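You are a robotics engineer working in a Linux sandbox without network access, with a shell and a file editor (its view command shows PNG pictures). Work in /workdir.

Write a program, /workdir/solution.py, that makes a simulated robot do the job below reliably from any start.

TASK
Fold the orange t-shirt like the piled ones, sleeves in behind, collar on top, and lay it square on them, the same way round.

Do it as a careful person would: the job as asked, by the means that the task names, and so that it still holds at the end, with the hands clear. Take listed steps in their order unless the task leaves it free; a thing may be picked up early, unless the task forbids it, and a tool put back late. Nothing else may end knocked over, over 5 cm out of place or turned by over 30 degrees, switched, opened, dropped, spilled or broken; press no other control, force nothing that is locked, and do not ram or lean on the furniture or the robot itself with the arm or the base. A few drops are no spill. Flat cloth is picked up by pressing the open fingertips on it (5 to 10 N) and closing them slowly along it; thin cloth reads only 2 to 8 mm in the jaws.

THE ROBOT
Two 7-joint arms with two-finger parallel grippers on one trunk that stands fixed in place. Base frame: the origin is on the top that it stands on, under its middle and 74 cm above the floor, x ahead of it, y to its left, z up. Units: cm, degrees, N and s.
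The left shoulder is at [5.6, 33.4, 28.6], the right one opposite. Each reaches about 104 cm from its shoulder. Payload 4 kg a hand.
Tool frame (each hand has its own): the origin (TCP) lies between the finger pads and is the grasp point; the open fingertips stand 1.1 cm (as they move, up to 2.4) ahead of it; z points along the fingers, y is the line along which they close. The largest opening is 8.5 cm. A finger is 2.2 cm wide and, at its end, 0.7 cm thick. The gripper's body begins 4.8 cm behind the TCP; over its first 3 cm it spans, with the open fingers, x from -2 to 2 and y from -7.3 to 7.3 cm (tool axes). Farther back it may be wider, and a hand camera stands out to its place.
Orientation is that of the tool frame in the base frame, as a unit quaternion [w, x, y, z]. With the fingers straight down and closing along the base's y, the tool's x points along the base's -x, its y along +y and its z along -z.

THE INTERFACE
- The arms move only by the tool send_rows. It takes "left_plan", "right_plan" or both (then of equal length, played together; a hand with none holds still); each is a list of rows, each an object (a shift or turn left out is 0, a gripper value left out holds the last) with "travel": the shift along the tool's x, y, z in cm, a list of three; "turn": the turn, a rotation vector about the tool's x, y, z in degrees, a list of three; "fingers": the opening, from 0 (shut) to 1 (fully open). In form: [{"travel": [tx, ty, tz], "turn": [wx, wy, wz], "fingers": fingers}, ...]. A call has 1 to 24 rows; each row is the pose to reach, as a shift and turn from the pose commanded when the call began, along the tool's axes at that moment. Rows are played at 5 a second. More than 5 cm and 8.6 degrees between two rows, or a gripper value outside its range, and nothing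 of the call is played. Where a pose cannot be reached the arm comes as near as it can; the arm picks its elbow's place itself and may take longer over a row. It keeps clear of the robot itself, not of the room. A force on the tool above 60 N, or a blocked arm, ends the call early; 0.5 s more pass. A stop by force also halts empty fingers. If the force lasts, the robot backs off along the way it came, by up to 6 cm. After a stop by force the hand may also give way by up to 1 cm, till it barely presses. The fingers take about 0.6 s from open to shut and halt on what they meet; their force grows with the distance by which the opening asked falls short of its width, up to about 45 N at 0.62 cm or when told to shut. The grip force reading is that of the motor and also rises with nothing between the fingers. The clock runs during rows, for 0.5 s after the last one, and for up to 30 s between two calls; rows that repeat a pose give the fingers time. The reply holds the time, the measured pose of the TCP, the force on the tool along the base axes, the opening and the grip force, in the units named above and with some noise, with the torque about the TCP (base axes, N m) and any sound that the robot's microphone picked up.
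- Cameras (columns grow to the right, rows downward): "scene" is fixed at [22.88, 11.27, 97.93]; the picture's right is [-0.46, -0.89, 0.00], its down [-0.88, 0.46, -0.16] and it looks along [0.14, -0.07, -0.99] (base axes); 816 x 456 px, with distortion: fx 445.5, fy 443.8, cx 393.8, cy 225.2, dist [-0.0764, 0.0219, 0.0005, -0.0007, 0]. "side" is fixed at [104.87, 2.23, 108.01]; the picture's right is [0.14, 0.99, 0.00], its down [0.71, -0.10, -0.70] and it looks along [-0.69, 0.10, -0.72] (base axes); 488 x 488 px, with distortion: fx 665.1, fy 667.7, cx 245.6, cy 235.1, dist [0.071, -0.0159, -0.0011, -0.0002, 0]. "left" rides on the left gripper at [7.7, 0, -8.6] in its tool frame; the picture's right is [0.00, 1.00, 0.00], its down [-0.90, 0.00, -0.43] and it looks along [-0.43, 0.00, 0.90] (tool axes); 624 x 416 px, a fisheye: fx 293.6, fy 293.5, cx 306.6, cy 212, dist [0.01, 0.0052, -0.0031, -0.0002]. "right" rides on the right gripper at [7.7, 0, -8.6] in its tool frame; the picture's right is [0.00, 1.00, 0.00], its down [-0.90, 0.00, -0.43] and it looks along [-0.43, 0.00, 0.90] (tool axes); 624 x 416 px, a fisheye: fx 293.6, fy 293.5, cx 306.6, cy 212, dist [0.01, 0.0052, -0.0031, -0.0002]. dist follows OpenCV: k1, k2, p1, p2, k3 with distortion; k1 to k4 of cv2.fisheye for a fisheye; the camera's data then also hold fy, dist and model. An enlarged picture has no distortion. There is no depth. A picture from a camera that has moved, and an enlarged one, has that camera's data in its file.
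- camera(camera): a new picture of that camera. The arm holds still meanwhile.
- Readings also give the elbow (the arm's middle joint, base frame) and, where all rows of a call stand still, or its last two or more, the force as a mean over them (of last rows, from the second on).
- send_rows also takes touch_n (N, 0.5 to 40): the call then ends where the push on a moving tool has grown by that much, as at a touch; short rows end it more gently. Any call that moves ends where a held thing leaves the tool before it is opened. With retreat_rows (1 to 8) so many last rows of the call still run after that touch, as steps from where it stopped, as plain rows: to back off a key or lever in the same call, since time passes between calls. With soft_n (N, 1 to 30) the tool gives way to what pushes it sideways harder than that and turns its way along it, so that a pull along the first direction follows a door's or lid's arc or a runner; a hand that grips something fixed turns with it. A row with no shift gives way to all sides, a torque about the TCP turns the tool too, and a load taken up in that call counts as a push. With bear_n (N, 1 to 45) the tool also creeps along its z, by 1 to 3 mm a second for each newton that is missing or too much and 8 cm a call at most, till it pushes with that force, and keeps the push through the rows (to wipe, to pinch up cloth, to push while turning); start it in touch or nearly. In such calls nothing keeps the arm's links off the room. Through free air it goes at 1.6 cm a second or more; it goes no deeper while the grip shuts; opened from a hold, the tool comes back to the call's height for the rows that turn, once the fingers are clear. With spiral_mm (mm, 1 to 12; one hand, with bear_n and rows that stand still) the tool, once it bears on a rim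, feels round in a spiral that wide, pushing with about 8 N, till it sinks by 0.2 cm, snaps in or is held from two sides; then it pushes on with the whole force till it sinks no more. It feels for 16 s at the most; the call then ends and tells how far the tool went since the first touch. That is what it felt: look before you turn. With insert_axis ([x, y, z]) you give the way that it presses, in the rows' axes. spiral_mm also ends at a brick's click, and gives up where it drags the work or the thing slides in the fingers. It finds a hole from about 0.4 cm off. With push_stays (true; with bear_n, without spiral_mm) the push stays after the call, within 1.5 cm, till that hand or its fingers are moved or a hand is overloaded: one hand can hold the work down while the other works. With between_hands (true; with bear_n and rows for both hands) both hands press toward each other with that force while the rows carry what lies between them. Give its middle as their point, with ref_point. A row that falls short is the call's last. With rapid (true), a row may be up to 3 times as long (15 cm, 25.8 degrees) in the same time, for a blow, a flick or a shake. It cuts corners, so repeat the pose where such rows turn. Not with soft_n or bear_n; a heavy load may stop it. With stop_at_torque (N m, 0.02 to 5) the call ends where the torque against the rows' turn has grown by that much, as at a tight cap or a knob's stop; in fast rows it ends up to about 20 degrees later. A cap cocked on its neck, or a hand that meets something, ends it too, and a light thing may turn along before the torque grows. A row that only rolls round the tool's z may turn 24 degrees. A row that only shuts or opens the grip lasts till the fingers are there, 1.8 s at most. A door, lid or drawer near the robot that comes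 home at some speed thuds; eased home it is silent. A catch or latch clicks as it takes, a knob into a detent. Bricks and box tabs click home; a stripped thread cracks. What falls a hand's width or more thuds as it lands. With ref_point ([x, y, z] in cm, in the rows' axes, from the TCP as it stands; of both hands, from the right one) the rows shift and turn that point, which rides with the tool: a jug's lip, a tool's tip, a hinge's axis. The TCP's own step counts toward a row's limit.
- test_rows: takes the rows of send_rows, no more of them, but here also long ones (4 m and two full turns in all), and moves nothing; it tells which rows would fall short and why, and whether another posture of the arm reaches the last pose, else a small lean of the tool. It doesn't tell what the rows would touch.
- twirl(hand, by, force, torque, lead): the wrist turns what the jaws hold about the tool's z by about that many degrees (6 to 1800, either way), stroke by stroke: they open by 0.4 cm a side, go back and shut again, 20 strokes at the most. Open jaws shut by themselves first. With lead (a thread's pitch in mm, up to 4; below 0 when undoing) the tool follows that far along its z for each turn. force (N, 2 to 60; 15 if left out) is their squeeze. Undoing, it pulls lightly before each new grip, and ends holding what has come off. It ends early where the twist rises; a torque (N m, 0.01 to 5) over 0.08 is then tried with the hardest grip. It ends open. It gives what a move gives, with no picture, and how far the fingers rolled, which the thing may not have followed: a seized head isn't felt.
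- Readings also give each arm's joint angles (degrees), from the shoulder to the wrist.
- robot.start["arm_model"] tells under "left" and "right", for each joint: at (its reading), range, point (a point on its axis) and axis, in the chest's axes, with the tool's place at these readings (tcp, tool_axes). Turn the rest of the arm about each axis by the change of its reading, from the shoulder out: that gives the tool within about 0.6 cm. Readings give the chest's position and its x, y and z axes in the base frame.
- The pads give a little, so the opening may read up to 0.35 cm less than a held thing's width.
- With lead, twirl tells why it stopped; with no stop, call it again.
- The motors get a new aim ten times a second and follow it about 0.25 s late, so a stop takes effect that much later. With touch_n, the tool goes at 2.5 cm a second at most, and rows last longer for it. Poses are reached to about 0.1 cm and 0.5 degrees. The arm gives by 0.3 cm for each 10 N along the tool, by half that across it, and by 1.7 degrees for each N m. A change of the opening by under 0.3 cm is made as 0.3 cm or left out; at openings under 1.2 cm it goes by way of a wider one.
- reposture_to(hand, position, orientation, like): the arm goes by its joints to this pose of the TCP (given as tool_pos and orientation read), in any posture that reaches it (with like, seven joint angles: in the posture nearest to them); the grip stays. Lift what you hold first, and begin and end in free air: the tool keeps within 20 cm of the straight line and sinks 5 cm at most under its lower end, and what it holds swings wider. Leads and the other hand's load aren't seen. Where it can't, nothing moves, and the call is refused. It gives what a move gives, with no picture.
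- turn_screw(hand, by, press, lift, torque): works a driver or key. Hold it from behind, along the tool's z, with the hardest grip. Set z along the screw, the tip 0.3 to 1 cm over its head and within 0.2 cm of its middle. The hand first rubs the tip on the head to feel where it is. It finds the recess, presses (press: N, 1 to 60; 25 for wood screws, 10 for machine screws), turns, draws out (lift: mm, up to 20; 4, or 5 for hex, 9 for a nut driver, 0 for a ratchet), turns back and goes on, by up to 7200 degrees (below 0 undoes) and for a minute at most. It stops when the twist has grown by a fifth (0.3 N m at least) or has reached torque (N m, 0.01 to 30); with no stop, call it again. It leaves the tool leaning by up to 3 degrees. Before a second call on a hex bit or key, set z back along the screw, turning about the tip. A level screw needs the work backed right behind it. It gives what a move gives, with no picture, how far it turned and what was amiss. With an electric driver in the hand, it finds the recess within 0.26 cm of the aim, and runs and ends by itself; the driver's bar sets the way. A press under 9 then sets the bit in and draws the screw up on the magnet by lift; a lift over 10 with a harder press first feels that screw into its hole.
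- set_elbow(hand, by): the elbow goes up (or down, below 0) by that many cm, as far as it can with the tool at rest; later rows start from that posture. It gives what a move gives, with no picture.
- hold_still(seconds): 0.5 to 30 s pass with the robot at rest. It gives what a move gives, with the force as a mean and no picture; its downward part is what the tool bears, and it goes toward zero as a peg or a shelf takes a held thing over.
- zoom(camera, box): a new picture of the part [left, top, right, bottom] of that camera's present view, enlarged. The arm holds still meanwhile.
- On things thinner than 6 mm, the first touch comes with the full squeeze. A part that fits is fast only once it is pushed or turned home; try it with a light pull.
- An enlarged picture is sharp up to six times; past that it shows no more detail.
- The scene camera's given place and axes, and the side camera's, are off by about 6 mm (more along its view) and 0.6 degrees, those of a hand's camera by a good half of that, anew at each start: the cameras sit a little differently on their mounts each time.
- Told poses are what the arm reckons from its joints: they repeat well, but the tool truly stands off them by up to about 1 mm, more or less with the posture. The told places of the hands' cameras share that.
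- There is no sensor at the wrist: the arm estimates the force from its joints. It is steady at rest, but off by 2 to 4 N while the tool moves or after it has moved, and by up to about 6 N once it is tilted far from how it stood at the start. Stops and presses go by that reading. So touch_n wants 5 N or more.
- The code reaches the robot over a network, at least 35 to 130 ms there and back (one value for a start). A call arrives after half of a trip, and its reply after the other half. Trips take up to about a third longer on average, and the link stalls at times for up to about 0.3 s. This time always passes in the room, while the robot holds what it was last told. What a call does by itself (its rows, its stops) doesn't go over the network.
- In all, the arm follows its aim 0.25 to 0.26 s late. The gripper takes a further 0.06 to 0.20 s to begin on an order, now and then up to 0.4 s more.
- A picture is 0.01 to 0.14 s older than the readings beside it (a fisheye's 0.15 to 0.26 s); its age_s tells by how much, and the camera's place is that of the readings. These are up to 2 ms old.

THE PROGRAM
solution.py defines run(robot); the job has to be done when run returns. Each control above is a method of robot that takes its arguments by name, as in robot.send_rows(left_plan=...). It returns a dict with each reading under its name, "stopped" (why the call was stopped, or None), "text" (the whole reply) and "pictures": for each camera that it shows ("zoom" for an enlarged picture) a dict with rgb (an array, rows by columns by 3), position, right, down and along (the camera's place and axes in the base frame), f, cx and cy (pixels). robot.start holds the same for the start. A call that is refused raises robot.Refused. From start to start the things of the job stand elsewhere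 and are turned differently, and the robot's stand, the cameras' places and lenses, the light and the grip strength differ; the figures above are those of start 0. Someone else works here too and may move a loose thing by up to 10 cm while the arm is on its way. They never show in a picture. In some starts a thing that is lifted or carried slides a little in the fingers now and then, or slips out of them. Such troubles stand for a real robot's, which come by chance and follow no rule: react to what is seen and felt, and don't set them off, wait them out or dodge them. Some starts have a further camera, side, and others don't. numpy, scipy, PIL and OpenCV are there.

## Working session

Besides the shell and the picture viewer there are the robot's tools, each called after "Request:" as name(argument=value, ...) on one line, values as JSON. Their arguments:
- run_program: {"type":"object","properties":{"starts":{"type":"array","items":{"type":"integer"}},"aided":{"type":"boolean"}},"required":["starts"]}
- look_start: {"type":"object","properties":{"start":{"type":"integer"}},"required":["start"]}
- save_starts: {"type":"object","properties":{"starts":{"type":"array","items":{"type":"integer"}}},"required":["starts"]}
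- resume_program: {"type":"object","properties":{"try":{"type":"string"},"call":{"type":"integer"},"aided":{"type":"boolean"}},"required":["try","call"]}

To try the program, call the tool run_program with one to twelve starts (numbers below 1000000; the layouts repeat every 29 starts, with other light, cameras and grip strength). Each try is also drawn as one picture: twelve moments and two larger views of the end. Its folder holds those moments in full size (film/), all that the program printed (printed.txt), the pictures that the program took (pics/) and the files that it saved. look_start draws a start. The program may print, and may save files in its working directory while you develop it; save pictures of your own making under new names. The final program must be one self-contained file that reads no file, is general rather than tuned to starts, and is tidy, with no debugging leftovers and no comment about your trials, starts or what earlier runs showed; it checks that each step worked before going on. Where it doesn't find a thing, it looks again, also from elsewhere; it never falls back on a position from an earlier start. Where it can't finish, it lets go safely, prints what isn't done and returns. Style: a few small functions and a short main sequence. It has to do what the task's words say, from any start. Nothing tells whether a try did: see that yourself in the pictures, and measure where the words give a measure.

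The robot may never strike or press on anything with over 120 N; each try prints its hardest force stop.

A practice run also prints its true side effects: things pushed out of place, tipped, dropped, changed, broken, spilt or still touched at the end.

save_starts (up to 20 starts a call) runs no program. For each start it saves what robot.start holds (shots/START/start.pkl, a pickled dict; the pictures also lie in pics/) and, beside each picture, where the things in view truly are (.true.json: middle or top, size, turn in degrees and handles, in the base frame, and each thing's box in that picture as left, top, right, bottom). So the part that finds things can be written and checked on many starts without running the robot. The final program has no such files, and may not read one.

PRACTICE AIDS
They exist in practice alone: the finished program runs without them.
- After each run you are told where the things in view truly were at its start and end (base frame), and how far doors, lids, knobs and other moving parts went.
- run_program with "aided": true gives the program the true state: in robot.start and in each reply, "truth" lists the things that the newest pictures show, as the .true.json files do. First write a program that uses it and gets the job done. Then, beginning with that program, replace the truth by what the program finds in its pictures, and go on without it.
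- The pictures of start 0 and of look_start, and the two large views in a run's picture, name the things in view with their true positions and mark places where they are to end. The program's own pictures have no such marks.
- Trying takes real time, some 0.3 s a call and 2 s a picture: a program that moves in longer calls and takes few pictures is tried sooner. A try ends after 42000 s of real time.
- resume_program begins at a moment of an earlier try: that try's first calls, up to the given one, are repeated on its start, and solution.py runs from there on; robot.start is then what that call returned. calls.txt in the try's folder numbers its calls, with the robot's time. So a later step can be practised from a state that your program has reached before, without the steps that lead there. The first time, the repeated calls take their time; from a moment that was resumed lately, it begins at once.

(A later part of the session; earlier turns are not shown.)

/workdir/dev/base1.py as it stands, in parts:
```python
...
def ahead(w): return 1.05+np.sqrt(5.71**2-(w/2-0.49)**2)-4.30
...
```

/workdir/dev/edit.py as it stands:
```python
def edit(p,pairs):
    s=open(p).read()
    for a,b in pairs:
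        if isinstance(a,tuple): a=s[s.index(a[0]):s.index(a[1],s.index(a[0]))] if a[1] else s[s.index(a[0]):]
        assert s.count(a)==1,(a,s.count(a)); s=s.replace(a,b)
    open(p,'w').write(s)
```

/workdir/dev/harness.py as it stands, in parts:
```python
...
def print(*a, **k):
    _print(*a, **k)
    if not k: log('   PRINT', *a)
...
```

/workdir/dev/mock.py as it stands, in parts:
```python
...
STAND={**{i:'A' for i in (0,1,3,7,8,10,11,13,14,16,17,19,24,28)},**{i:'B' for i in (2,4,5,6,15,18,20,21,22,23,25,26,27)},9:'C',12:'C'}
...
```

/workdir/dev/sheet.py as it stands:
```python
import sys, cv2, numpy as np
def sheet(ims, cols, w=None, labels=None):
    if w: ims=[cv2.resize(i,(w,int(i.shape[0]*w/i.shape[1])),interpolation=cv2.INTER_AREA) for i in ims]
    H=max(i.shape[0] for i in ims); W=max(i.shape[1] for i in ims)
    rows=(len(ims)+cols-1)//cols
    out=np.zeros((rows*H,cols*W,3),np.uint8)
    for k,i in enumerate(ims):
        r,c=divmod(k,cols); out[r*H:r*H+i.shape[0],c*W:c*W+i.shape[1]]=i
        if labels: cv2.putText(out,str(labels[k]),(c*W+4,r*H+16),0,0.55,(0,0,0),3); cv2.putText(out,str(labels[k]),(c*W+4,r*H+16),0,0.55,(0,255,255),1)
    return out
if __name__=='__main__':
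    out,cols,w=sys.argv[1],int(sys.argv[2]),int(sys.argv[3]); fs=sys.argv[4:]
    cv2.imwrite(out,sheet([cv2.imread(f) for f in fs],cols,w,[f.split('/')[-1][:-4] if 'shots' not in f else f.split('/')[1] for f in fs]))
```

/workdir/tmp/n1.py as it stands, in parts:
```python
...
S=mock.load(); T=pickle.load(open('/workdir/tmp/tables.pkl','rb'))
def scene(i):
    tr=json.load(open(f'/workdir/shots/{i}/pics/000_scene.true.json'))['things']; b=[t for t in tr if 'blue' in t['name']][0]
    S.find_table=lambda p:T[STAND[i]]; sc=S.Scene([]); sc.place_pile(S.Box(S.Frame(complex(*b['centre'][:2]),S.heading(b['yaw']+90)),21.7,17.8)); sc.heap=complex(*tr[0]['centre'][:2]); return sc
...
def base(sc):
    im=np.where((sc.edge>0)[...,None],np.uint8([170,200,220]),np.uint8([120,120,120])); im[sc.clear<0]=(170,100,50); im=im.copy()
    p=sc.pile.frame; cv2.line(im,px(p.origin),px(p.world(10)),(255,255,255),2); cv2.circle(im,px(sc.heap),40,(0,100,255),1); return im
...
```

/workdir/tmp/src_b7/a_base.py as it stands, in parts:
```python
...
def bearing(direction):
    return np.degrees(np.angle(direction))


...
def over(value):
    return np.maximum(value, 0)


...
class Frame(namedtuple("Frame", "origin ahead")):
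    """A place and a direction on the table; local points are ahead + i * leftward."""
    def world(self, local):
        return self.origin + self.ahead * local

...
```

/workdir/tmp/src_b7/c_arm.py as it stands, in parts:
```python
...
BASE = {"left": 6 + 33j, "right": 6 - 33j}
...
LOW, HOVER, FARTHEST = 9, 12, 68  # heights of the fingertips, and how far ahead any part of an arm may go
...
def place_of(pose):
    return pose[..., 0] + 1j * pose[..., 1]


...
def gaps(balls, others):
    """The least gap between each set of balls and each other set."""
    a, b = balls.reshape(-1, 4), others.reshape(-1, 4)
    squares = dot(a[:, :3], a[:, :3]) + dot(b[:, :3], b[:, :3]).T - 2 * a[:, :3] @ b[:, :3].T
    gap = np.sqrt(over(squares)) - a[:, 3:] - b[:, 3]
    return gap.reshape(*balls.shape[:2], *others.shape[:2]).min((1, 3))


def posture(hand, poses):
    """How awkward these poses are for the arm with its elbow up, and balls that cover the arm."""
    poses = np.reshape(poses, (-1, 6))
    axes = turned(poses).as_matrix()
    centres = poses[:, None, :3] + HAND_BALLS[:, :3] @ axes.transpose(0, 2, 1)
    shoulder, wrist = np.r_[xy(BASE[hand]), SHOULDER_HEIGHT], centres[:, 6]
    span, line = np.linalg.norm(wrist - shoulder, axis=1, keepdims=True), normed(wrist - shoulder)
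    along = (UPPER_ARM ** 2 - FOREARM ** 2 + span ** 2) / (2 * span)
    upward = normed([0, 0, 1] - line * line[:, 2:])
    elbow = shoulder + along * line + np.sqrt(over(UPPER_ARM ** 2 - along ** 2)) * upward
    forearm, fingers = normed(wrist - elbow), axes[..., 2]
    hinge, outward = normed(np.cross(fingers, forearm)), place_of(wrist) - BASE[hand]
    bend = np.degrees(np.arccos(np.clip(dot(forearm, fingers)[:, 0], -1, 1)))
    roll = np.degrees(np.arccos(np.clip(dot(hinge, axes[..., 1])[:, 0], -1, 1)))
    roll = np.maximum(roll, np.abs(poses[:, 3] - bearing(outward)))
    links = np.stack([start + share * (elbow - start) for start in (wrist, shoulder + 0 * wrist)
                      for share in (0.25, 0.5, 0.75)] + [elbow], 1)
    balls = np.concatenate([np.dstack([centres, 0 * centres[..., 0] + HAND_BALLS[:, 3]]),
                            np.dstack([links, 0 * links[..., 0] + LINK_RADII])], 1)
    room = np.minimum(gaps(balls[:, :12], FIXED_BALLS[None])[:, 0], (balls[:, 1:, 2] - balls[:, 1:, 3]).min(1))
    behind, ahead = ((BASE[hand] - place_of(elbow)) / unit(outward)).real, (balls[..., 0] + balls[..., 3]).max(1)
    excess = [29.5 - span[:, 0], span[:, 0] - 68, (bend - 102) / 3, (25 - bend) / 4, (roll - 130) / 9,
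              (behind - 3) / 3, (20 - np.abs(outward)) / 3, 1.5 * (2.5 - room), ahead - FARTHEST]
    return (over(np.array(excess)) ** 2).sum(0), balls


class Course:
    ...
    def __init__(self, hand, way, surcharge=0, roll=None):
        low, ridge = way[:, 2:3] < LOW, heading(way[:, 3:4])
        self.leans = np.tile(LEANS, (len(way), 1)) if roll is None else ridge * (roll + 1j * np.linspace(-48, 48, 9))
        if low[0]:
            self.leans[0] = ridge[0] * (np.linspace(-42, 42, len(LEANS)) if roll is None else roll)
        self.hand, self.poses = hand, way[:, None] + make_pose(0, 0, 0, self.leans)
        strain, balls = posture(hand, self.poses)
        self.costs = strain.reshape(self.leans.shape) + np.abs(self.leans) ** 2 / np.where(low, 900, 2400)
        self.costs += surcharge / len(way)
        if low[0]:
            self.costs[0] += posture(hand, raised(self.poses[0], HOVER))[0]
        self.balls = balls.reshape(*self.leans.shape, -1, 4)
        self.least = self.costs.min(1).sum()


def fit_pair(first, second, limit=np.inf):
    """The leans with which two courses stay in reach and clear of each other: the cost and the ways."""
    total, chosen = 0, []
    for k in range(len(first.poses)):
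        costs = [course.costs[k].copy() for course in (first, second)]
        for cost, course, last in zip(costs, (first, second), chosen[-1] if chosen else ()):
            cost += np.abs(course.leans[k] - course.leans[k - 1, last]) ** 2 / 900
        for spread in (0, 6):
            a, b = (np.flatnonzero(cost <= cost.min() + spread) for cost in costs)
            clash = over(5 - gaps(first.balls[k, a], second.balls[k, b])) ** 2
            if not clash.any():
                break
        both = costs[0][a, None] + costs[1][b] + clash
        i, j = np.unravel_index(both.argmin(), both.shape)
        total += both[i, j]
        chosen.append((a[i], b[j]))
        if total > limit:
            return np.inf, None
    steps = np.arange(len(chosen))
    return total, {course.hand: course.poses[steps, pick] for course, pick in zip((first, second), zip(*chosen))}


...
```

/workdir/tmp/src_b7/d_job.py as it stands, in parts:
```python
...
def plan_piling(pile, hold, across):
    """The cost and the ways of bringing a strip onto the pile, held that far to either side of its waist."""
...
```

```bash
cd /workdir && wc -l dev/mock.py dev/cloth.py dev/world.py dev/ik.py && cat dev/mock.py
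```

```text
  172 dev/mock.py
  175 dev/cloth.py
  116 dev/world.py
   41 dev/ik.py
  504 total
"""Runs the built program on the local cloth world."""
import os; os.environ['OMP_NUM_THREADS']='1'; os.environ['OPENBLAS_NUM_THREADS']='1'
import sys,pickle,json,time,types,numpy as np,cv2
sys.path.insert(0,'/workdir/dev'); cv2.setNumThreads(1)
from scipy.spatial.transform import Rotation as Rot
from multiprocessing import Pool
import cam,build,bench
from bench import Bench,P,CL,HANDS,xy,heading
from sheet import sheet
from ik import Arm
STAND={**{i:'A' for i in (0,1,3,7,8,10,11,13,14,16,17,19,24,28)},**{i:'B' for i in (2,4,5,6,15,18,20,21,22,23,25,26,27)},9:'C',12:'C'}
def load(*extra):
    S=types.ModuleType('S'); exec(compile(build.build(*extra),'solution.py','exec'),S.__dict__); return S
def heap(k,seed):
    f='/workdir/tmp/heap_%s_%d.pkl'%(''.join(c for c in str(k) if c.isalnum()),seed)
    if not os.path.exists(f):
        b=Bench(**k); b.posts=[]; b.c.flat(0,1,True); rng=np.random.default_rng(seed); g=-15+20.5j
        b.pinch({'left':P(g,0,rng.uniform(-40,40))}); y=b.p['left'][3]; j=lambda:complex(*rng.normal(size=2))*4
        b.go({'left':P(np.array([g-8j,-15,-15+j(),-15+j(),-15+j(),-15,-15+16j]),[30,58,45,33,22,14,1.5],y+np.array([0,1,2,3,3,3,3])*rng.uniform(-40,40))})
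        b.go({'left':b.p['left']+P(0,np.array([0,10]),0)},3); b.wait(1); pickle.dump(b.c.x.copy(),open(f,'wb'))
    return pickle.load(open(f,'rb'))
def rect(S,top):
    ring=S.outline(top); ring=ring[(ring.real>S.MAP.real.min()+1)&(np.abs(ring.imag)<88)&(ring.real<98)]; best=None
    for a in heading(np.arange(-45,45,.5)):
        q=xy(S.MAP[::2,::2][top[::2,::2]]/a); lo,hi=q.min(0),q.max(0); r=xy(ring/a); e=np.minimum(np.abs(r-lo),np.abs(r-hi)).min(1).mean()
        if best is None or e<best[0]: best=e,complex(*(lo+hi)/2)*a,a,*(hi-lo)/2
    return best[1:]
class Out(BaseException): pass
class Mock:
    class Refused(Exception): pass
    def __init__(s,S,i,k,layers,begin):
        s.S=S; s.start=pickle.load(open(f'/workdir/shots/{i%29}/start.pkl','rb')); s.st={a:v for a,v in s.start.items() if a!='pictures'}
        tr=json.load(open(f'/workdir/shots/{i%29}/pics/000_scene.true.json'))['things']; b=[t for t in tr if 'blue' in t['name']][0]
        s.top,s.foreign=pickle.load(open('/workdir/tmp/tables.pkl','rb'))[STAND[i%29]]; S.find_table=lambda p:(s.top,s.foreign); S.from_above=s.above
        s.w=w=Bench(layers=layers,**k); w.pile=(complex(*b['centre'][:2]),heading(b['yaw']+90)); s.pile=S.Frame(*w.pile); w.top=rect(S,s.top); w.wall=73 if STAND[i%29]=='C' else None
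        s.stand=STAND[i%29]; s.wa=np.degrees(np.angle(w.top[1]))%90+90
        o=tr[0]; ctr=complex(*o['centre'][:2]); tip=complex(*o['own_corners'][3][:2]); c=w.c
        c.x[:]=heap(k,i%4); z=c.x[:,0]+1j*c.x[:,1]; z-=z.mean(); s1=complex(*w.at(-15+22j)[:2])-complex(*c.x[:,:2].mean(0)); c.x[:,:2]=xy((z-s1)*S.unit(tip-ctr)/S.unit(s1)+tip+2*S.unit(tip-ctr))
        if begin=='flat':
            sc=S.Scene([]); sc.place_pile(S.Box(s.pile,22,18)); T=sc.folding[0]; j=sc.folding[1].argmin(); c.flat(T.origin[j,0],T.ahead[j,0],True)
        c.x[:,2]+=4.2*np.array([w.ground(p)>0 for p in c.x]); w.wait(1)
        s.arm={h:Arm(m) for h,m in s.start['arm_model'].items()}; s.q={h:np.radians(s.st[h+'_joint angles']) for h in HANDS}
        s.film=[]; s.worst={}; s.cpu=0; s.notes=[]; s.n=0; s.clock=time.process_time()
    def R(s,h): return Rot.from_quat(np.roll(s.st[h+'_orientation'],-1))
    def begin(s):
        d=time.process_time()-s.clock; s.cpu+=d; s.w.wait(min(d,2)); s.st['stopped']=None; s.n+=1
        if s.w.t>s.TMAX: raise Out()
    def end(s,**k):
        for h,H in s.w.h.items():
            s.st[h+'_tool_pos']=list(H.goal[:,3]); s.st[h+'_orientation']=list(np.roll(Rot.from_matrix(H.goal[:,:3]).as_quat(),1)); s.st[h+'_grip_width']=min(.05+.3*H.layers,1) if H.grab else H.w
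        for h in HANDS: s.st[h+'_joint angles']=list(np.degrees(s.q[h]))
        s.st['time_s']=s.w.t; s.clock=time.process_time(); return dict(s.st,text='',**k)
    def reposture_to(s,hand,position,orientation,like=None):
        s.begin(); s.w.h[hand].set(np.array(position),Rot.from_quat(np.roll(orientation,-1))); s.w.t+=4; q=np.radians(like); R=Rot.from_quat(np.roll(orientation,-1)).as_matrix()
        if s.n>3: s.notes.append('~%s%s%d'%(hand[0],s.where()[-3][:4],np.degrees(s.q[hand][2])))
        q=min((q+np.eye(7)[6]*a for a in np.arange(-2.8,2.9,.4)),key=lambda q:np.linalg.norm(s.arm[hand].fk(q)[1]-R))
        for _ in range(40): q=s.arm[hand].step(q,np.array(position),R,bias=lambda q,a:-.3*np.eye(7)[2]*q[2])
        s.q[hand]=q; return s.end()
    def hold_still(s,seconds): s.begin(); s.w.wait(seconds); return s.end()
    def audit(s,goal):
        S=s.S; B={}; st=dict(s.st)
        for h,(p,R,_) in goal.items(): st[h+'_tool_pos']=p; st[h+'_orientation']=np.roll(R.as_quat(),1)
        for h in S.HANDS:
            r=S.Rig.__new__(S.Rig); r.state=st; r.yaw={h:S.bearing(complex(*(st[h+'_tool_pos']-r.tool(h)[1].apply([0,0,31]))[:2])-S.BASE[h])}; Q=r.pose(h); k,B[h]=S.posture(h,Q); s.note('strain',k[0],(h,Q.round()))
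            if s.w.wall: s.note('wall',B[h][0,:10,0].max()+3,h)
        s.note('clash',-S.gaps(B['left'],B['right'])[0,0],'')
    def audit2(s):
        B={}
        for h in HANDS:
            p,R,_,J=s.arm[h].fk(s.q[h]); hb=s.S.HAND_BALLS; L=np.array([a+t*(J[3]-a) for a in (J[5],J[1]) for t in (.25,.5,.75,1)])
            B[h]=np.r_[np.c_[p+2.4*R[:,2]+hb[:,:3]@R.T,hb[:,3]],np.c_[L,np.full(8,5.2)]][None]
            z=B[h][0,:,0]+1j*B[h][0,:,1]
            if s.stand=='A': s.note('back',((z-(6+33j))/heading(s.wa)).real.max()+5.2,h[0])
            s.note('post',-s.S.gaps(B[h][:,:13],s.S.FIXED_BALLS[None])[0,0],h[0])
        s.note('meet',-s.S.gaps(B['left'],B['right'])[0,0],'')
    def where(s):
        f=sys._getframe(1); st=[]
        while f:
            if f.f_code.co_filename=='solution.py' and f.f_code.co_name not in ('call','move','run','lay_flat','picture'): st.append(f.f_code.co_name[:6])
            f=f.f_back
        return st[::-1]
    def note(s,k,v,what):
        if v<={'strain':8,'wall':70,'clash':-1,'elbow':80,'limit':-.5,'back':19,'meet':-1.5,'post':0}[k]: return
        k=k[0]+':'+'/'.join(s.where()[-3:])
        if v>s.worst.get(k,(-99,))[0]: s.worst[k]=(round(float(v)),s.n,what if isinstance(what,str) else what[0][0]+str(what[1].astype(int).tolist()).replace(' ',''))
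    def send_rows(s,left_plan=None,right_plan=None,touch_n=None,bear_n=None,**k):
        s.begin(); plans={h:p for h,p in (('left',left_plan),('right',right_plan)) if p}; json.dumps(plans)
        assert len({len(p) for p in plans.values()})==1 and all(len(p)<=24 for p in plans.values())
        base={h:(np.array(s.st[h+'_tool_pos']),s.R(h)) for h in plans}; last=dict(base); R_=[]
        for rows in zip(*plans.values()):
            goal={}
            for h,r in zip(plans,rows):
                p0,R0=base[h]; p=p0+R0.apply(r['travel']); R=R0*Rot.from_rotvec(r['turn'],degrees=True); a,Ra=last[h]; last[h]=p,R
                assert np.linalg.norm(p-a)<=5 and np.degrees((Ra.inv()*R).magnitude())<=8.6,(p-a,np.degrees((Ra.inv()*R).magnitude())); assert 0<=r.get('fingers',0)<=1
                goal[h]=(p,R,r['fingers']*8.5 if 'fingers' in r else None)
            R_.append(goal); touch_n or s.audit(goal)
            for h,(p,R,_) in goal.items():
                q=s.q[h]=s.arm[h].step(s.q[h],p,R.as_matrix(),n=3); s.note('elbow',abs(np.degrees(q[2])),h[0]); m=np.degrees(np.maximum(q-s.arm[h].hi,s.arm[h].lo-q)); s.note('limit',m.max(),h[0]+str(m.argmax()+1))
            touch_n or s.audit2()
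        if getattr(s.S,'SLIP',None) and s.op==s.S.SLIP[0] and s.w.h[s.S.SLIP[1]].grab and s.st[s.S.SLIP[1]+'_tool_pos'][2]>s.S.SLIP[2]: s.w.h[s.S.SLIP[1]].grab=None; s.w.h[s.S.SLIP[1]].w=0; s.S.SLIP=None; R_=R_[:1]
        had={h for h,H in s.w.h.items() if H.grab}
        if s.w.play(R_,bool(touch_n)): s.st['stopped']='touch'
        for h,H in s.w.h.items():
            if H.grab and h not in had: s.notes.append('%s@%s'%(h[0],str(np.unique(np.round(H.grab[4]/5)*5)[:3]).replace(' ','').replace('.','')))
        return s.end()
    def camera(s,camera):
        s.begin()
        if camera in ('scene','side'): return s.end(pictures={})
        R=s.R(camera); pic={k:v for k,v in s.start['pictures'][camera].items() if k!='rgb'}
        pic.update(position=np.array(s.st[camera+'_tool_pos'])+R.apply([7.7,0,-8.6]),right=R.apply([0,1,0]),down=R.apply([-.902,0,-.431]),along=R.apply([-.431,0,.902]),x=s.w.c.x.copy())
        if pic['position'][2]>35 and (not s.film or np.abs(s.lastx-pic['x']).max()>1.5): s.shot(); s.lastx=pic['x']
        s.end(); return dict(pictures={camera:pic},text='',stopped=None)
    def shot(s):
        pic=dict(position=np.array([30,0,3000.]),x=s.w.c.x); im=s.above(pic,0,False)[...,::-1]
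        o=(s.w.c.x.max(0)+s.w.c.x.min(0))/2; r,c=int(np.clip((o[0]+20)*4,140,340)),int(np.clip((o[1]+90)*4,140,580))
        s.film.append((im[r-140:r+140,c-140:c+140][::-1,::-1].copy(),'%d %s'%(s.n,s.op+('x%d'%s.w.c.crossings())*bool(s.w.c.crossings()))))
    op=''
    def above(s,pic,height,clip=True):
        S=s.S; im=np.where(s.top[...,None],np.uint8([190,165,120]),np.uint8([150,135,115])); C=pic['position']; c=s.w.c
        def px(Q): q=C+(Q-C)*((C[2]-height)/np.maximum(C[2]-Q[...,2:],1)); return (q[...,1::-1]-[-90,-20])*4
        shape=s.pile.world(np.array([-11.2-9.2j,-11.2+9.2j,9.5+9.2j,11.2+5.3j,9.3+2j,9.3-2j,11.2-5.3j,9.5-9.2j])); cv2.fillPoly(im,[np.rint(4*px(np.c_[xy(shape),np.full(8,3.)])).astype(np.int32)],(50,100,170),shift=2)
        x=pic['x']; m,uv,n,front,pos=c.draw(np.c_[px(x),x[:,2]],480,720,x); col=c.colours(uv,n,front,pos); ok=(pos[:,2]>-1)|~s.top[m]; col=np.where(ok[:,None],col,im[m]); im[m]=col
        Z=np.zeros(m.shape,np.float32); Z[m]=pos[:,2]; ao=np.clip(cv2.dilate(Z,np.ones((3,3)))-Z,0,1.2)*m; im=im*(1-.4*ao/1.2)[...,None]
        if clip:
            p=cam.project(pic,np.dstack([S.MAP.real,S.MAP.imag,np.full(S.MAP.shape,height)])[::2,::2]); ok=(p[...,0]>0)&(p[...,0]<624)&(p[...,1]>0)&(p[...,1]<416)&~((p[...,1]>290)&(np.abs(p[...,0]-307)<190))
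            im=im*ok.repeat(2,0).repeat(2,1)[...,None]
        return im.astype(np.uint8)
    def score(s):
        b=s.w; uv,n,front,pos=b.heights(); q=(pos[:,0]+1j*pos[:,1]-b.pile[0])/b.pile[1]
        e=np.array([q.real.max()-11.45,-q.real.min()-11.45,q.imag.max()-9.45,-q.imag.min()-9.45]); top=front&(uv.real>-27)&(np.abs(uv.imag)<12)
        if top.sum()<10: return 'BAD none'
        lo,hi=np.percentile(q.imag[top],[1,99]); st=max(lo-q.imag.min(),q.imag.max()-hi); neck=(complex(*b.at(-1.7)[:2])-b.pile[0])/b.pile[1]
        ok=np.abs(e).max()<2.5 and abs(np.ptp(q.real)-22.9)<2.5 and abs(np.ptp(q.imag)-18.9)<2.5 and st<1.6 and abs(neck.imag)<2.5 and top.mean()>.85
        return '%s z%.1f L%.1f W%.1f s%.1f e%s top%.2f'%('GOOD' if ok else 'BAD',pos[:,2].max()-4.2,np.ptp(q.real),np.ptp(q.imag),st,str(e.round(1).tolist()).replace(' ',''),top.mean())
def trial(i,kw):
    kw=dict(kw); V=kw.pop('V',0); k=CL[kw.pop('cloth',i%len(CL))]; layers=kw.pop('layers','all'); begin=kw.pop('begin',''); Mock.TMAX=kw.pop('TMAX',450); extra=kw.pop('extra',())
    S=load(*extra); S.__dict__.update(kw); m=Mock(S,i,k,layers,begin); t=time.time()
    S.print=lambda *a,**k:print(*a,**k) if k else m.notes.append('<'+' '.join(map(str,a))+'>')
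    bc=S.broad_corner
    def bc2(scene,shirt):
        if m.n>20: return bc(scene,shirt)
        p=complex(*m.w.at(-15+22j)[:2]); return S.outermost(scene,shirt,lambda r:-np.abs(r-p))
    S.broad_corner=bc2; pinch=S.pinch; init=S.Rig.__init__
    def init2(r,robot): init(r,robot); m.rig=r
    S.Rig.__init__=init2
    def pinch2(rig,scene,ways,*a,**k):
        m.op=sys._getframe(1).f_code.co_name[:6]; m.w.layers=layers if m.op=='pile_u' else 'top'; m.w.c.p['ghost']=m.op!='pile_u'; m.notes.append('|%s %.0f/%.0f'%(m.op,m.cost,sum(S.posture(h,w)[0].sum() for h,w in ways.items()))); return pinch(rig,scene,ways,*a,**k)
    S.pinch=pinch2; ch=S.cheapest
    def ch2(r):
        r=ch(r)
        if sys._getframe(1).f_code.co_name not in ('best_pair',): m.cost=r[0]
        return r
    S.cheapest=ch2
    if kw.get('STOP'):
        def stop(*a): m.notes.append('<FLAT>'); raise Out()
        setattr(S,kw['STOP'],stop)
    try: S.run(m)
    except Out: m.notes.append('<TMAX>')
    except Exception:
        import traceback; traceback.print_exc(limit=-4)
    m.shot(); pickle.dump(m.film,open(f'/workdir/tmp/film{i}.pkl','wb'))
    print(i,STAND[i%29],m.score(),'t%d act%d cpu%.0f wall%d'%(m.w.t,m.w.active,m.cpu,time.time()-t),' '.join(n for n in m.notes if V or '@' not in n)[:400],('\n      '+' '.join('%s=%d#%d%s'%(k,*v) for k,v in m.worst.items())) if m.worst else '',flush=True)
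def show(ids,cols=10,w=150,out='/workdir/tmp/a.png'):
    ims,labs=[],[]
    for i in ids:
        F=pickle.load(open(f'/workdir/tmp/film{i}.pkl','rb'))[:-1]; F=F+[(F[0][0]*0,'')]*(-len(F)%cols)
        ims+=[f for f,_ in F]; labs+=[('%d:'%i if j==0 else '')+l.split(' ')[-1] for j,(_,l) in enumerate(F)]
    cv2.imwrite(out,sheet(ims,cols,w,labs))
if __name__=='__main__':
    os.chdir('/workdir/tmp'); kw={a.split('=')[0]:eval(a.split('=',1)[1]) for a in sys.argv[1:] if '=' in a}; ids=[int(a) for a in sys.argv[1:] if '=' not in a]; cols=kw.pop('cols',10)
    with Pool(2,maxtasksperchild=1) as p: p.starmap(trial,[(i,kw) for i in ids],1)
    show(ids,cols,1500//cols)
```

```bash
cd /workdir && cat tmp/n1.py && cat dev/ik.py && cat > tmp/p1.py <<'EOF'
"""Piling plans of the best few folding sites on every layout, with posture between the stops."""
import sys,inspect; sys.path.insert(0,'/workdir/dev'); sys.path.insert(0,'/workdir/tmp')
from n1 import *
from multiprocessing import Pool
def fine(w,n=6): t=np.linspace(0,len(w)-1,n*(len(w)-1)+1); return np.array([np.interp(t,np.arange(len(w)),c) for c in w.T]).T
def job(i):
    sc=scene(i); T,c=sc.folding; out='%d %s pile %s %.0f:'%(i,STAND[i],np.round(sc.pile.frame.origin),S.bearing(sc.pile.frame.ahead))
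    for j in np.argsort(c)[:3]:
        f=S.Frame(T.origin[j,0],T.ahead[j,0]); p,w=S.plan_piling(sc.pile.frame,S.Frame(f.world(S.WAIST),f.ahead),S.STRIP-S.WAIST_INSET); out+=' | %.0f p%.0f'%(c[j],p)
        B={}
        for h in w:
            e,b=S.posture(h,fine(w[h])); B[h]=b; wr=S.place_of(b[:,6])-S.BASE[h]; out+=' %s%.0f/%.0f r%.0f b%.0f'%(h[0],e[::6].max(),e.max(),np.abs(wr).min(),np.abs(S.bearing(wr)).max())
        out+=' g%.0f'%S.gaps(B['left'],B['right']).diagonal().min()
    return out
if __name__=='__main__':
    with Pool(2) as p:
        for o in p.imap(job,[int(a) for a in sys.argv[1:]] or range(29)): print(o,flush=True)
EOF
time python3 tmp/p1.py
```

```text
import sys,pickle,json; sys.path.insert(0,'/workdir/dev')
import mock,numpy as np,cv2
from mock import STAND
from sheet import sheet
from multiprocessing import Pool
S=mock.load(); T=pickle.load(open('/workdir/tmp/tables.pkl','rb'))
def scene(i):
    tr=json.load(open(f'/workdir/shots/{i}/pics/000_scene.true.json'))['things']; b=[t for t in tr if 'blue' in t['name']][0]
    S.find_table=lambda p:T[STAND[i]]; sc=S.Scene([]); sc.place_pile(S.Box(S.Frame(complex(*b['centre'][:2]),S.heading(b['yaw']+90)),21.7,17.8)); sc.heap=complex(*tr[0]['centre'][:2]); return sc
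def px(z): return np.rint(S.xy(np.asarray(z)-S.MAP_CORNER)[...,::-1]*4).astype(np.int32)
OUT=np.array([5.35j,-4.2+14j,-12.7+24.3j,-18.6+20.3j,-17.4+15.3j,-41.5+15.3j]); OUT=np.r_[OUT,np.conj(OUT[::-1]),-1.7]
def base(sc):
    im=np.where((sc.edge>0)[...,None],np.uint8([170,200,220]),np.uint8([120,120,120])); im[sc.clear<0]=(170,100,50); im=im.copy()
    p=sc.pile.frame; cv2.line(im,px(p.origin),px(p.world(10)),(255,255,255),2); cv2.circle(im,px(sc.heap),40,(0,100,255),1); return im
def fin(im): return im[:400,80:700][::-1,::-1].copy()
def job(i):
    sc=scene(i); im=base(sc); F,c=sc.folding
    for k,col in zip(np.argsort(c)[:3],((0,0,255),(0,160,0),(255,0,255))):
        f=S.Frame(F.origin[k,0],F.ahead[k,0]); cv2.polylines(im,[px(f.world(OUT))],True,col,2)
    return fin(im),'%d %s'%(i,np.sort(c)[:3].round())
if __name__=='__main__':
    ids=[int(a) for a in sys.argv[1:]]
    with Pool(2) as p: R=p.map(job,ids)
    cv2.imwrite('/workdir/tmp/a.png',sheet([r[0] for r in R],4,440,[r[1] for r in R]))
import os; os.environ['OMP_NUM_THREADS']='1'
import sys,re,glob,pickle,numpy as np; sys.path.insert(0,'/workdir/dev')
from scipy.spatial.transform import Rotation as Rot
def rod(a,d):
    K=np.array([[0,-a[2],a[1]],[a[2],0,-a[0]],[-a[1],a[0],0]]); return np.eye(3)+np.sin(d)*K+(1-np.cos(d))*K@K
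class Arm:
    def __init__(s,m): s.P=np.array(m['point'])+[0,0,28.58]; s.A=np.array(m['axis']); s.A/=np.linalg.norm(s.A,axis=1,keepdims=True); s.at=np.radians(m['at']); s.tcp=np.array(m['tcp'])+[0,0,28.58]; s.T=np.array(m['tool_axes']).T; s.lo,s.hi=np.radians(m['range']).T
    def fk(s,q):
        R=np.eye(3); t=np.zeros(3); P=np.empty((7,3)); A=np.empty((7,3))
        for k in range(7):
            P[k]=R@s.P[k]+t; A[k]=R@s.A[k]; Rj=rod(s.A[k],q[k]-s.at[k]); t=t+R@(s.P[k]-Rj@s.P[k]); R=R@Rj
        p=R@s.tcp+t; return p,R@s.T,np.r_[np.cross(A,p-P).T/100,A.T],P
    def err(s,q,p,R):
        a,B,J,P=s.fk(q); E=R@B.T; return np.r_[(p-a)/100,.5*np.array([E[2,1]-E[1,2],E[0,2]-E[2,0],E[1,0]-E[0,1]])],J
    def step(s,q,p,R,W=np.ones(7),bias=None,n=2):
        for i in range(n):
            e,J=s.err(q,p,R); G=(W[:,None]*J.T)@np.linalg.inv((J*W)@J.T+1e-5*np.eye(6)); d=G@e
            if bias and i==0: b=bias(q,s); d=d+b-G@(J@b)
            q=np.clip(q+d*min(1,.5/np.abs(d).max()),s.lo,s.hi)
        return q
def data():
    D=[]
    for f in sorted(glob.glob('/workdir/tmp/rows_*.pkl')):
        i=int(f.split('start')[1][:-4]); st=pickle.load(open(f'/workdir/shots/{i}/start.pkl','rb')); arms={h:Arm(m) for h,m in st['arm_model'].items()}; q={}
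        for e in pickle.load(open(f,'rb')):
            for h in arms:
                m=re.search(r'\| %s \[[^|]*? q(\[[^\]]*\])'%h[0],e['line'])
                if not m: continue
                q1=np.radians(eval(m[1])); rows=[(r[h][0],r[h][1].as_matrix()) for r in e.get('rows',[]) if h in r]
                if h in q and len(rows)>3 and not e['touch'] and 'out of reach' not in e['line'] and np.abs(q1-q[h]).max()>.15 and np.linalg.norm(rows[-1][0]-e['end'][h][0])<1: D.append((arms[h],q[h],rows,q1,'%s %d %s %s'%(f[18:-4],e['n'],h,e['what'][-14:])))
                q[h]=q1
    return D
def predict(d,**k):
    arm,q,rows,q1,_=d
    for p,R in rows: q=arm.step(q,p,R,**k)
    return q
if __name__=='__main__':
    D=data(); print(len(D)); D=D[::2]
    E=np.array([np.degrees(predict(d)-d[3]) for d in D]); ch=np.array([np.degrees(d[3]-d[1]) for d in D])
    print('q3 err',np.percentile(np.abs(E[:,2]),[50,75,90,97]).round(1),'change',np.percentile(np.abs(ch[:,2]),[50,75,90,97]).round(1))
    for k in np.argsort(-np.abs(E[:,2]))[:25]: print(D[k][4],len(D[k][2]),np.degrees(D[k][1]).round().astype(int),np.degrees(D[k][3]).round().astype(int),E[k,[0,2]].round())
0 A pile (44+28j) 118: | 17 p7 l0/0 r43 b50 r2/2 r36 b99 g5 | 23 p9 l0/0 r44 b54 r3/3 r35 b95 g4 | 25 p14 l0/0 r43 b49 r9/9 r33 b102 g5
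1 A pile (50+30j) 155: | 7 p4 l0/0 r43 b46 r0/0 r43 b91 g5 | 9 p4 l0/0 r42 b46 r0/0 r39 b94 g5 | 12 p4 l0/0 r41 b45 r1/1 r35 b97 g5
2 B pile (25+12j) -166: | 20 p17 l1/92 r7 b147 r0/0 r28 b48 g3 | 22 p20 l1/29 r12 b132 r0/0 r26 b40 g2 | 22 p10 l0/0 r22 b57 r1/1 r25 b40 g6
3 A pile (48+40j) 149: | 6 p4 l0/0 r44 b42 r0/0 r41 b91 g5 | 7 p4 l0/0 r42 b39 r0/0 r44 b91 g5 | 9 p4 l0/0 r40 b46 r0/0 r39 b94 g5
4 B pile (29+9j) 167: | 16 p13 l0/0 r26 b76 r0/0 r33 b33 g3 | 23 p21 l0/0 r25 b77 r1/1 r29 b37 g2 | 25 p10 l0/0 r29 b57 r1/1 r25 b33 g6
5 B pile (34+26j) -172: | 10 p8 l0/5 r21 b75 r0/0 r48 b49 g4 | 11 p9 l0/1 r24 b69 r0/0 r40 b50 g3 | 12 p10 l0/1 r24 b72 r0/0 r45 b45 g4
6 B pile (32+20j) -161: | 14 p12 l2/62 r8 b115 r0/0 r37 b58 g4 | 15 p12 l1/24 r14 b99 r0/0 r34 b51 g3 | 16 p12 l0/22 r15 b97 r0/0 r34 b51 g3
7 A pile (53+24j) 123: | 16 p10 l1/1 r44 b48 r1/1 r39 b95 g4 | 16 p9 l1/1 r48 b48 r0/0 r40 b91 g5 | 20 p11 l1/1 r41 b44 r3/3 r32 b99 g5
8 A pile (47+35j) 124: | 9 p6 l0/0 r46 b46 r0/0 r43 b91 g5 | 11 p6 l0/0 r42 b46 r0/0 r39 b94 g5 | 14 p5 l0/0 r42 b41 r0/0 r44 b94 g5
9 C pile (25-10j) 22: | 15 p9 l2/2 r29 b78 r0/0 r31 b31 g4 | 15 p11 l4/4 r27 b78 r0/0 r31 b34 g4 | 18 p12 l4/4 r31 b78 r1/1 r31 b41 g4
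10 A pile (45+41j) 122: | 14 p11 l2/2 r46 b42 r1/1 r41 b91 g4 | 14 p10 l3/3 r43 b41 r0/0 r41 b91 g5 | 16 p11 l3/3 r43 b48 r0/0 r40 b91 g4
11 A pile (50+37j) 109: | 12 p8 l0/0 r41 b45 r1/1 r41 b91 g5 | 13 p9 l0/0 r43 b47 r1/1 r38 b91 g4 | 17 p8 l0/0 r38 b43 r1/1 r40 b93 g4
12 C pile (26-16j) 15: | 11 p7 l1/1 r35 b79 r0/0 r29 b34 g4 | 11 p9 l2/2 r28 b79 r0/0 r29 b32 g4 | 11 p10 l3/3 r30 b79 r0/0 r29 b34 g4
13 A pile (40+37j) 150: | 7 p4 l0/0 r38 b46 r0/0 r40 b91 g5 | 9 p4 l0/0 r38 b43 r0/0 r39 b94 g5 | 11 p5 l0/0 r41 b46 r1/1 r36 b91 g4
14 A pile (53+26j) 148: | 10 p4 l0/0 r45 b46 r0/0 r39 b94 g5 | 10 p5 l0/0 r47 b48 r0/0 r40 b91 g5 | 13 p5 l0/0 r44 b45 r1/1 r35 b97 g5
15 B pile (30+12j) 149: | 23 p15 l2/2 r28 b40 r2/2 r28 b78 g4 | 27 p14 l2/2 r31 b35 r1/1 r27 b78 g4 | 35 p31 l2/2 r30 b43 r0/0 r29 b76 g1
16 A pile (43+30j) 106: | 25 p11 l0/0 r46 b50 r1/1 r38 b91 g4 | 26 p15 l0/0 r44 b53 r1/1 r35 b95 g2 | 31 p17 l0/0 r39 b46 r4/4 r32 b95 g2
17 A pile (42+26j) 131: | 20 p8 l0/0 r42 b50 r3/3 r33 b95 g4 | 25 p6 l0/0 r45 b51 r1/1 r34 b88 g4 | 27 p13 l1/1 r43 b43 r3/3 r33 b88 g4
18 B pile (30+19j) 178: | 13 p11 l0/4 r21 b74 r1/1 r41 b45 g4 | 14 p12 l0/4 r22 b79 r1/1 r41 b45 g3 | 15 p10 l0/1 r25 b70 r0/0 r38 b41 g4
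19 A pile (39+34j) 140: | 11 p5 l0/0 r38 b48 r0/0 r40 b91 g5 | 12 p5 l0/0 r40 b44 r0/0 r38 b91 g4 | 17 p8 l0/0 r41 b44 r3/3 r33 b93 g4
20 B pile (31+23j) 177: | 14 p12 l0/1 r24 b72 r1/1 r41 b45 g4 | 15 p13 l0/3 r22 b75 r2/2 r43 b48 g4 | 16 p15 l2/2 r30 b48 r0/0 r27 b77 g4
21 B pile (25+6j) 180: | 22 p19 l0/1 r24 b73 r0/0 r26 b40 g2 | 22 p18 l0/0 r25 b71 r0/0 r26 b40 g2 | 27 p17 l1/52 r9 b123 r0/0 r26 b40 g4
22 B pile (23+13j) -147: | 20 p16 l1/71 r8 b127 r0/0 r27 b46 g3 | 23 p15 l1/6 r19 b80 r0/0 r27 b42 g4 | 24 p21 l1/71 r8 b127 r0/0 r29 b56 g2
23 B pile (23+12j) 151: | 31 p17 l2/2 r24 b43 r3/3 r26 b87 g4 | 34 p18 l2/2 r25 b38 r4/4 r25 b78 g4 | 38 p17 l2/2 r25 b41 r3/3 r26 b78 g4
24 A pile (48+42j) 109: | 20 p13 l2/2 r36 b44 r1/1 r27 b88 g4 | 21 p20 l0/0 r41 b45 r2/3 r41 b91 g2 | 22 p19 l0/0 r39 b43 r2/3 r44 b91 g2
25 B pile (30+23j) 180: | 13 p11 l0/2 r24 b72 r0/0 r41 b45 g4 | 14 p12 l0/4 r21 b75 r1/1 r43 b48 g4 | 15 p11 l0/1 r25 b71 r0/0 r40 b45 g4
26 B pile (24+6j) 154: | 47 p18 l2/2 r22 b41 r3/3 r26 b75 g4 | 48 p39 l0/0 r29 b72 r10/10 r23 b39 g1 | 51 p18 l2/2 r22 b43 r3/3 r27 b75 g4
27 B pile (23+13j) -159: | 20 p16 l3/3 r21 b83 r0/0 r29 b48 g3 | 21 p14 l0/27 r12 b131 r0/0 r27 b40 g4 | 23 p21 l0/32 r12 b131 r0/0 r27 b40 g2
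28 A pile (46+28j) 118: | 16 p7 l0/0 r45 b50 r2/2 r36 b99 g5 | 22 p9 l0/0 r45 b54 r3/3 r35 b95 g4 | 24 p14 l0/0 r44 b49 r9/9 r33 b102 g5
real	1m33.068s
user	2m48.501s
sys	0m0.759s
```

```bash
cd /workdir && cat dev/edit.py && python3 - <<'EOF'
import sys; sys.path.insert(0,'dev')
from edit import edit
edit('src/c_arm.py',[
("""              (behind - 3) / 3, (20 - np.abs(outward)) / 3, 1.5 * (2.5 - room), ahead - FARTHEST]""",
"""              (behind - 3) / 3, (20 - np.abs(outward)) / 3, (-3 - outward.real) / 3, 1.5 * (2.5 - room),
              ahead - FARTHEST]"""),
("""        self.least = self.costs.min(1).sum()
""","""        self.least = self.costs.min(1).sum()

    def costs_after(self, k, last):
        \"\"\"The costs of the leans at a pose after that lean at the one before; the wrist keeps off the arm's base.\"\"\"
        midway = place_of(self.balls[k, :, 6] + self.balls[k - 1, last, 6]) / 2 - BASE[self.hand]
        change = np.abs(self.leans[k] - self.leans[k - 1, last])
        return self.costs[k] + change ** 2 / 900 + (over(22 - np.abs(midway)) / 3) ** 2
"""),
("""        costs = [course.costs[k].copy() for course in (first, second)]
        for cost, course, last in zip(costs, (first, second), chosen[-1] if chosen else ()):
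            cost += np.abs(course.leans[k] - course.leans[k - 1, last]) ** 2 / 900
""","""        costs = [course.costs_after(k, chosen[-1][n]) if k else course.costs[0]
                 for n, course in enumerate((first, second))]
"""),
])
EOF
time python3 tmp/p1.py 2 4 5 6 18 20 21 22 25 27 0 16 9
```

```text
def edit(p,pairs):
    s=open(p).read()
    for a,b in pairs:
        if isinstance(a,tuple): a=s[s.index(a[0]):s.index(a[1],s.index(a[0]))] if a[1] else s[s.index(a[0]):]
        assert s.count(a)==1,(a,s.count(a)); s=s.replace(a,b)
    open(p,'w').write(s)
2 B pile (25+12j) -166: | 17 p14 l0/5 r19 b88 r0/0 r30 b55 g3 | 21 p19 l0/4 r21 b88 r0/0 r26 b40 g2 | 22 p10 l0/0 r22 b57 r1/1 r25 b40 g6
4 B pile (29+9j) 167: | 16 p13 l0/0 r26 b76 r0/0 r33 b33 g3 | 23 p21 l0/0 r25 b77 r1/1 r29 b37 g2 | 25 p10 l0/0 r29 b57 r1/1 r25 b33 g6
5 B pile (34+26j) -172: | 10 p8 l0/5 r21 b75 r0/0 r48 b49 g4 | 11 p9 l0/1 r24 b69 r0/0 r40 b50 g3 | 12 p9 l1/9 r19 b79 r0/0 r43 b49 g4
6 B pile (32+20j) -161: | 16 p14 l0/1 r24 b72 r0/0 r38 b40 g3 | 18 p7 l0/3 r22 b74 r0/0 r34 b51 g4 | 18 p10 l0/0 r27 b55 r3/3 r25 b44 g6
18 B pile (30+19j) 178: | 13 p11 l0/4 r21 b74 r1/1 r41 b45 g4 | 14 p12 l0/4 r22 b79 r1/1 r41 b45 g3 | 15 p10 l0/1 r25 b70 r0/0 r38 b41 g4
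20 B pile (31+23j) 177: | 14 p12 l0/1 r24 b72 r1/1 r41 b45 g4 | 15 p13 l0/3 r22 b75 r2/2 r43 b48 g4 | 16 p15 l2/2 r30 b48 r0/0 r27 b77 g4
21 B pile (25+6j) 180: | 22 p17 l1/6 r20 b91 r0/0 r26 b40 g2 | 22 p19 l0/1 r24 b73 r0/0 r26 b40 g2 | 23 p14 l0/4 r19 b91 r0/0 r26 b40 g4
22 B pile (23+13j) -147: | 23 p16 l1/6 r19 b80 r0/0 r27 b42 g4 | 24 p21 l1/6 r19 b82 r0/0 r27 b42 g2 | 25 p22 l1/5 r19 b82 r0/0 r27 b49 g2
25 B pile (30+23j) 180: | 13 p11 l0/2 r24 b72 r0/0 r41 b45 g4 | 14 p12 l0/4 r21 b75 r1/1 r43 b48 g4 | 15 p11 l0/1 r25 b71 r0/0 r40 b45 g4
27 B pile (23+13j) -159: | 20 p17 l3/3 r21 b83 r0/0 r29 b48 g3 | 23 p15 l0/6 r20 b92 r0/0 r27 b40 g4 | 24 p22 l0/1 r24 b64 r0/0 r27 b48 g2
0 A pile (44+28j) 118: | 18 p8 l0/0 r43 b50 r2/3 r36 b96 g5 | 23 p9 l0/0 r44 b54 r3/3 r35 b95 g4 | 25 p14 l4/4 r44 b44 r3/3 r33 b93 g4
16 A pile (43+30j) 106: | 25 p11 l0/0 r46 b50 r1/1 r38 b91 g4 | 26 p15 l0/0 r44 b53 r1/1 r35 b95 g2 | 31 p17 l0/0 r39 b46 r4/4 r32 b95 g2
9 C pile (25-10j) 22: | 15 p9 l2/2 r29 b78 r0/0 r31 b31 g4 | 15 p11 l4/4 r27 b78 r0/0 r31 b34 g4 | 18 p12 l4/4 r31 b78 r1/1 r31 b41 g4
real	0m45.577s
user	1m22.361s
sys	0m0.378s
```

```bash
cd /workdir && python3 tmp/k1.py && time python3 tmp/k2.py > tmp/k2.txt; grep -c . tmp/k2.txt; grep open_o tmp/k2.txt | awk '{ if ($7+0>=0.74) print }' | cut -c1-150
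```

```text
233
Counter({('019', 'open_out'): 21, ('015', 'open_out'): 15, ('017', 'put_down'): 15, ('018', 'spread'): 12, ('019', 'spread'): 12, ('014', 'spread'): 11, ('016', 'spread'): 11, ('018', 'open_out'): 11, ('013', 'open_out'): 10, ('015', 'spread'): 10, ('017', 'spread'): 10, ('014', 'open_out'): 9, ('019', 'recovering'): 9, ('013', 'spread'): 7, ('016', 'open_out'): 7, ('017', 'open_out'): 7, ('013', None): 6, ('014', None): 6, ('015', None): 6, ('016', None): 6, ('017', None): 6, ('018', None): 6, ('019', None): 6, ('013', 'put_down'): 4, ('014', 'put_down'): 4, ('015', 'put_down'): 3, ('018', 'recovering'): 3})
153
013_start10 055 open_o whole 1.62 skirt 1.33 (err 24) upper 0.93 (err 3) print 0 hemw 27  
013_start10 093 open_o whole 1.68 skirt 1.30 (err 29) upper 0.58 (err 1) print 1 hemw 30  
013_start12 068 open_o whole 1.56 skirt 1.16 (err 18) upper 0.62 (err 1) print 11 hemw 27  
013_start24 051 open_o whole 1.77 skirt 1.41 (err 22) upper 0.69 (err 9) print 0 hemw 27  
013_start24 124 open_o whole 1.63 skirt 1.15 (err 11) upper 0.84 (err 11) print 0 hemw 28  
013_start5 050 open_o whole 1.78 skirt 1.19 (err 25) upper 0.67 (err 9) print 0 hemw 27  
013_start5 088 open_o whole 1.67 skirt 0.96 (err 16) upper 0.51 (err 0) print 0 hemw 30  
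014_start12 068 open_o whole 1.34 skirt 1.16 (err 17) upper 0.37 (err 1) print 30 hemw 28  
014_start13 051 open_o whole 1.49 skirt 0.86 (err 17) upper 0.65 (err 2) print 0 hemw 25  
014_start25 050 open_o whole 1.57 skirt 1.04 (err 26) upper 0.63 (err 1) print 5 hemw 30  
014_start25 106 open_o whole 1.68 skirt 0.96 (err 7) upper 0.75 (err 2) print 0 hemw 27  
014_start25 142 open_o whole 1.64 skirt 0.98 (err 2) upper 1.21 (err 19) print 0 hemw 31  
015_start13 094 open_o whole 1.64 skirt 1.38 (err 19) upper 0.45 (err 1) print 47 hemw 20  
015_start13 200 open_o whole 1.53 skirt 1.18 (err 45) upper 0.48 (err 1) print 0 hemw 11  
015_start25 163 open_o whole 1.66 skirt 1.21 (err 27) upper 1.16 (err 36) print 5 hemw 30  
015_start25 197 open_o whole 1.71 skirt 1.34 (err 25) upper 0.71 (err 4) print 27 hemw 25  
015_start3 166 open_o whole 1.66 skirt 1.21 (err 29) upper 0.88 (err 20) print 0 hemw 20  
015_start3 201 open_o whole 1.73 skirt 1.34 (err 24) upper 0.89 (err 0) print 44 hemw 25  
017_start15 124 open_o whole 1.48 skirt 0.83 (err 4) upper 1.20 (err 7) print 46 hemw 26  
017_start16 153 open_o whole 1.57 skirt 1.03 (err 27) upper 0.84 (err 24) print 0 hemw 5  
018_start15 222 open_o whole 1.65 skirt 1.25 (err 32) upper 0.74 (err 18) print 0 hemw 17  
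018_start16 139 open_o whole 1.46 skirt 1.36 (err 15) upper 0.45 (err 1) print 49 hemw 29  
018_start21 052 open_o whole 1.54 skirt 1.18 (err 26) upper 0.64 (err 1) print 0 hemw 23  
018_start21 113 open_o whole 1.37 skirt 1.18 (err 18) upper 0.67 (err 3) print 51 hemw 19  
019_start408 177 open_o whole 1.71 skirt 1.30 (err 37) upper 1.09 (err 18) print 16 hemw 10  
019_start408 211 open_o whole 1.65 skirt 1.18 (err 35) upper 0.70 (err 12) print 26 hemw 9  
019_start408 247 open_o whole 1.50 skirt 1.28 (err 26) upper 0.76 (err 7) print 0 hemw 15  
019_start414 095 open_o whole 1.33 skirt 0.96 (err 5) upper 1.14 (err 35) print 0 hemw 24  
019_start414 132 open_o whole 1.55 skirt 1.27 (err 19) upper 0.58 (err 1) print 47 hemw 23  
019_start414 262 open_o whole 1.48 skirt 1.26 (err 16) upper 0.68 (err 1) print 0 hemw 23  
019_start417 190 open_o whole 1.35 skirt 0.97 (err 6) upper 1.10 (err 34) print 29 hemw 23  
019_start417 226 open_o whole 1.36 skirt 1.04 (err 3) upper 1.25 (err 34) print 9 hemw 27  
019_start417 288 open_o whole 1.52 skirt 1.04 (err 29) upper 0.98 (err 21) print 0 hemw 28  
019_start420 184 open_o whole 1.55 skirt 1.11 (err 32) upper 0.89 (err 20) print 30 hemw 31  
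019_start420 219 open_o whole 1.45 skirt 1.24 (err 19) upper 0.67 (err 0) print 0 hemw 25  
019_start420 289 open_o whole 1.69 skirt 1.27 (err 25) upper 0.72 (err 1) print 0 hemw 24  
019_start421 185 open_o whole 1.63 skirt 1.14 (err 29) upper 1.28 (err 28) print 0 hemw 25  
019_start421 220 open_o whole 1.67 skirt 1.37 (err 31) upper 0.55 (err 1) print 0 hemw 26  
019_start428 122 open_o whole 1.58 skirt 1.33 (err 26) upper 0.66 (err 1) print 0 hemw 15  
019_start428 157 open_o whole 1.52 skirt 1.27 (err 19) upper 0.44 (err 0) print 0 hemw 14  
real	0m37.436s
user	0m54.135s
sys	0m11.505s
```

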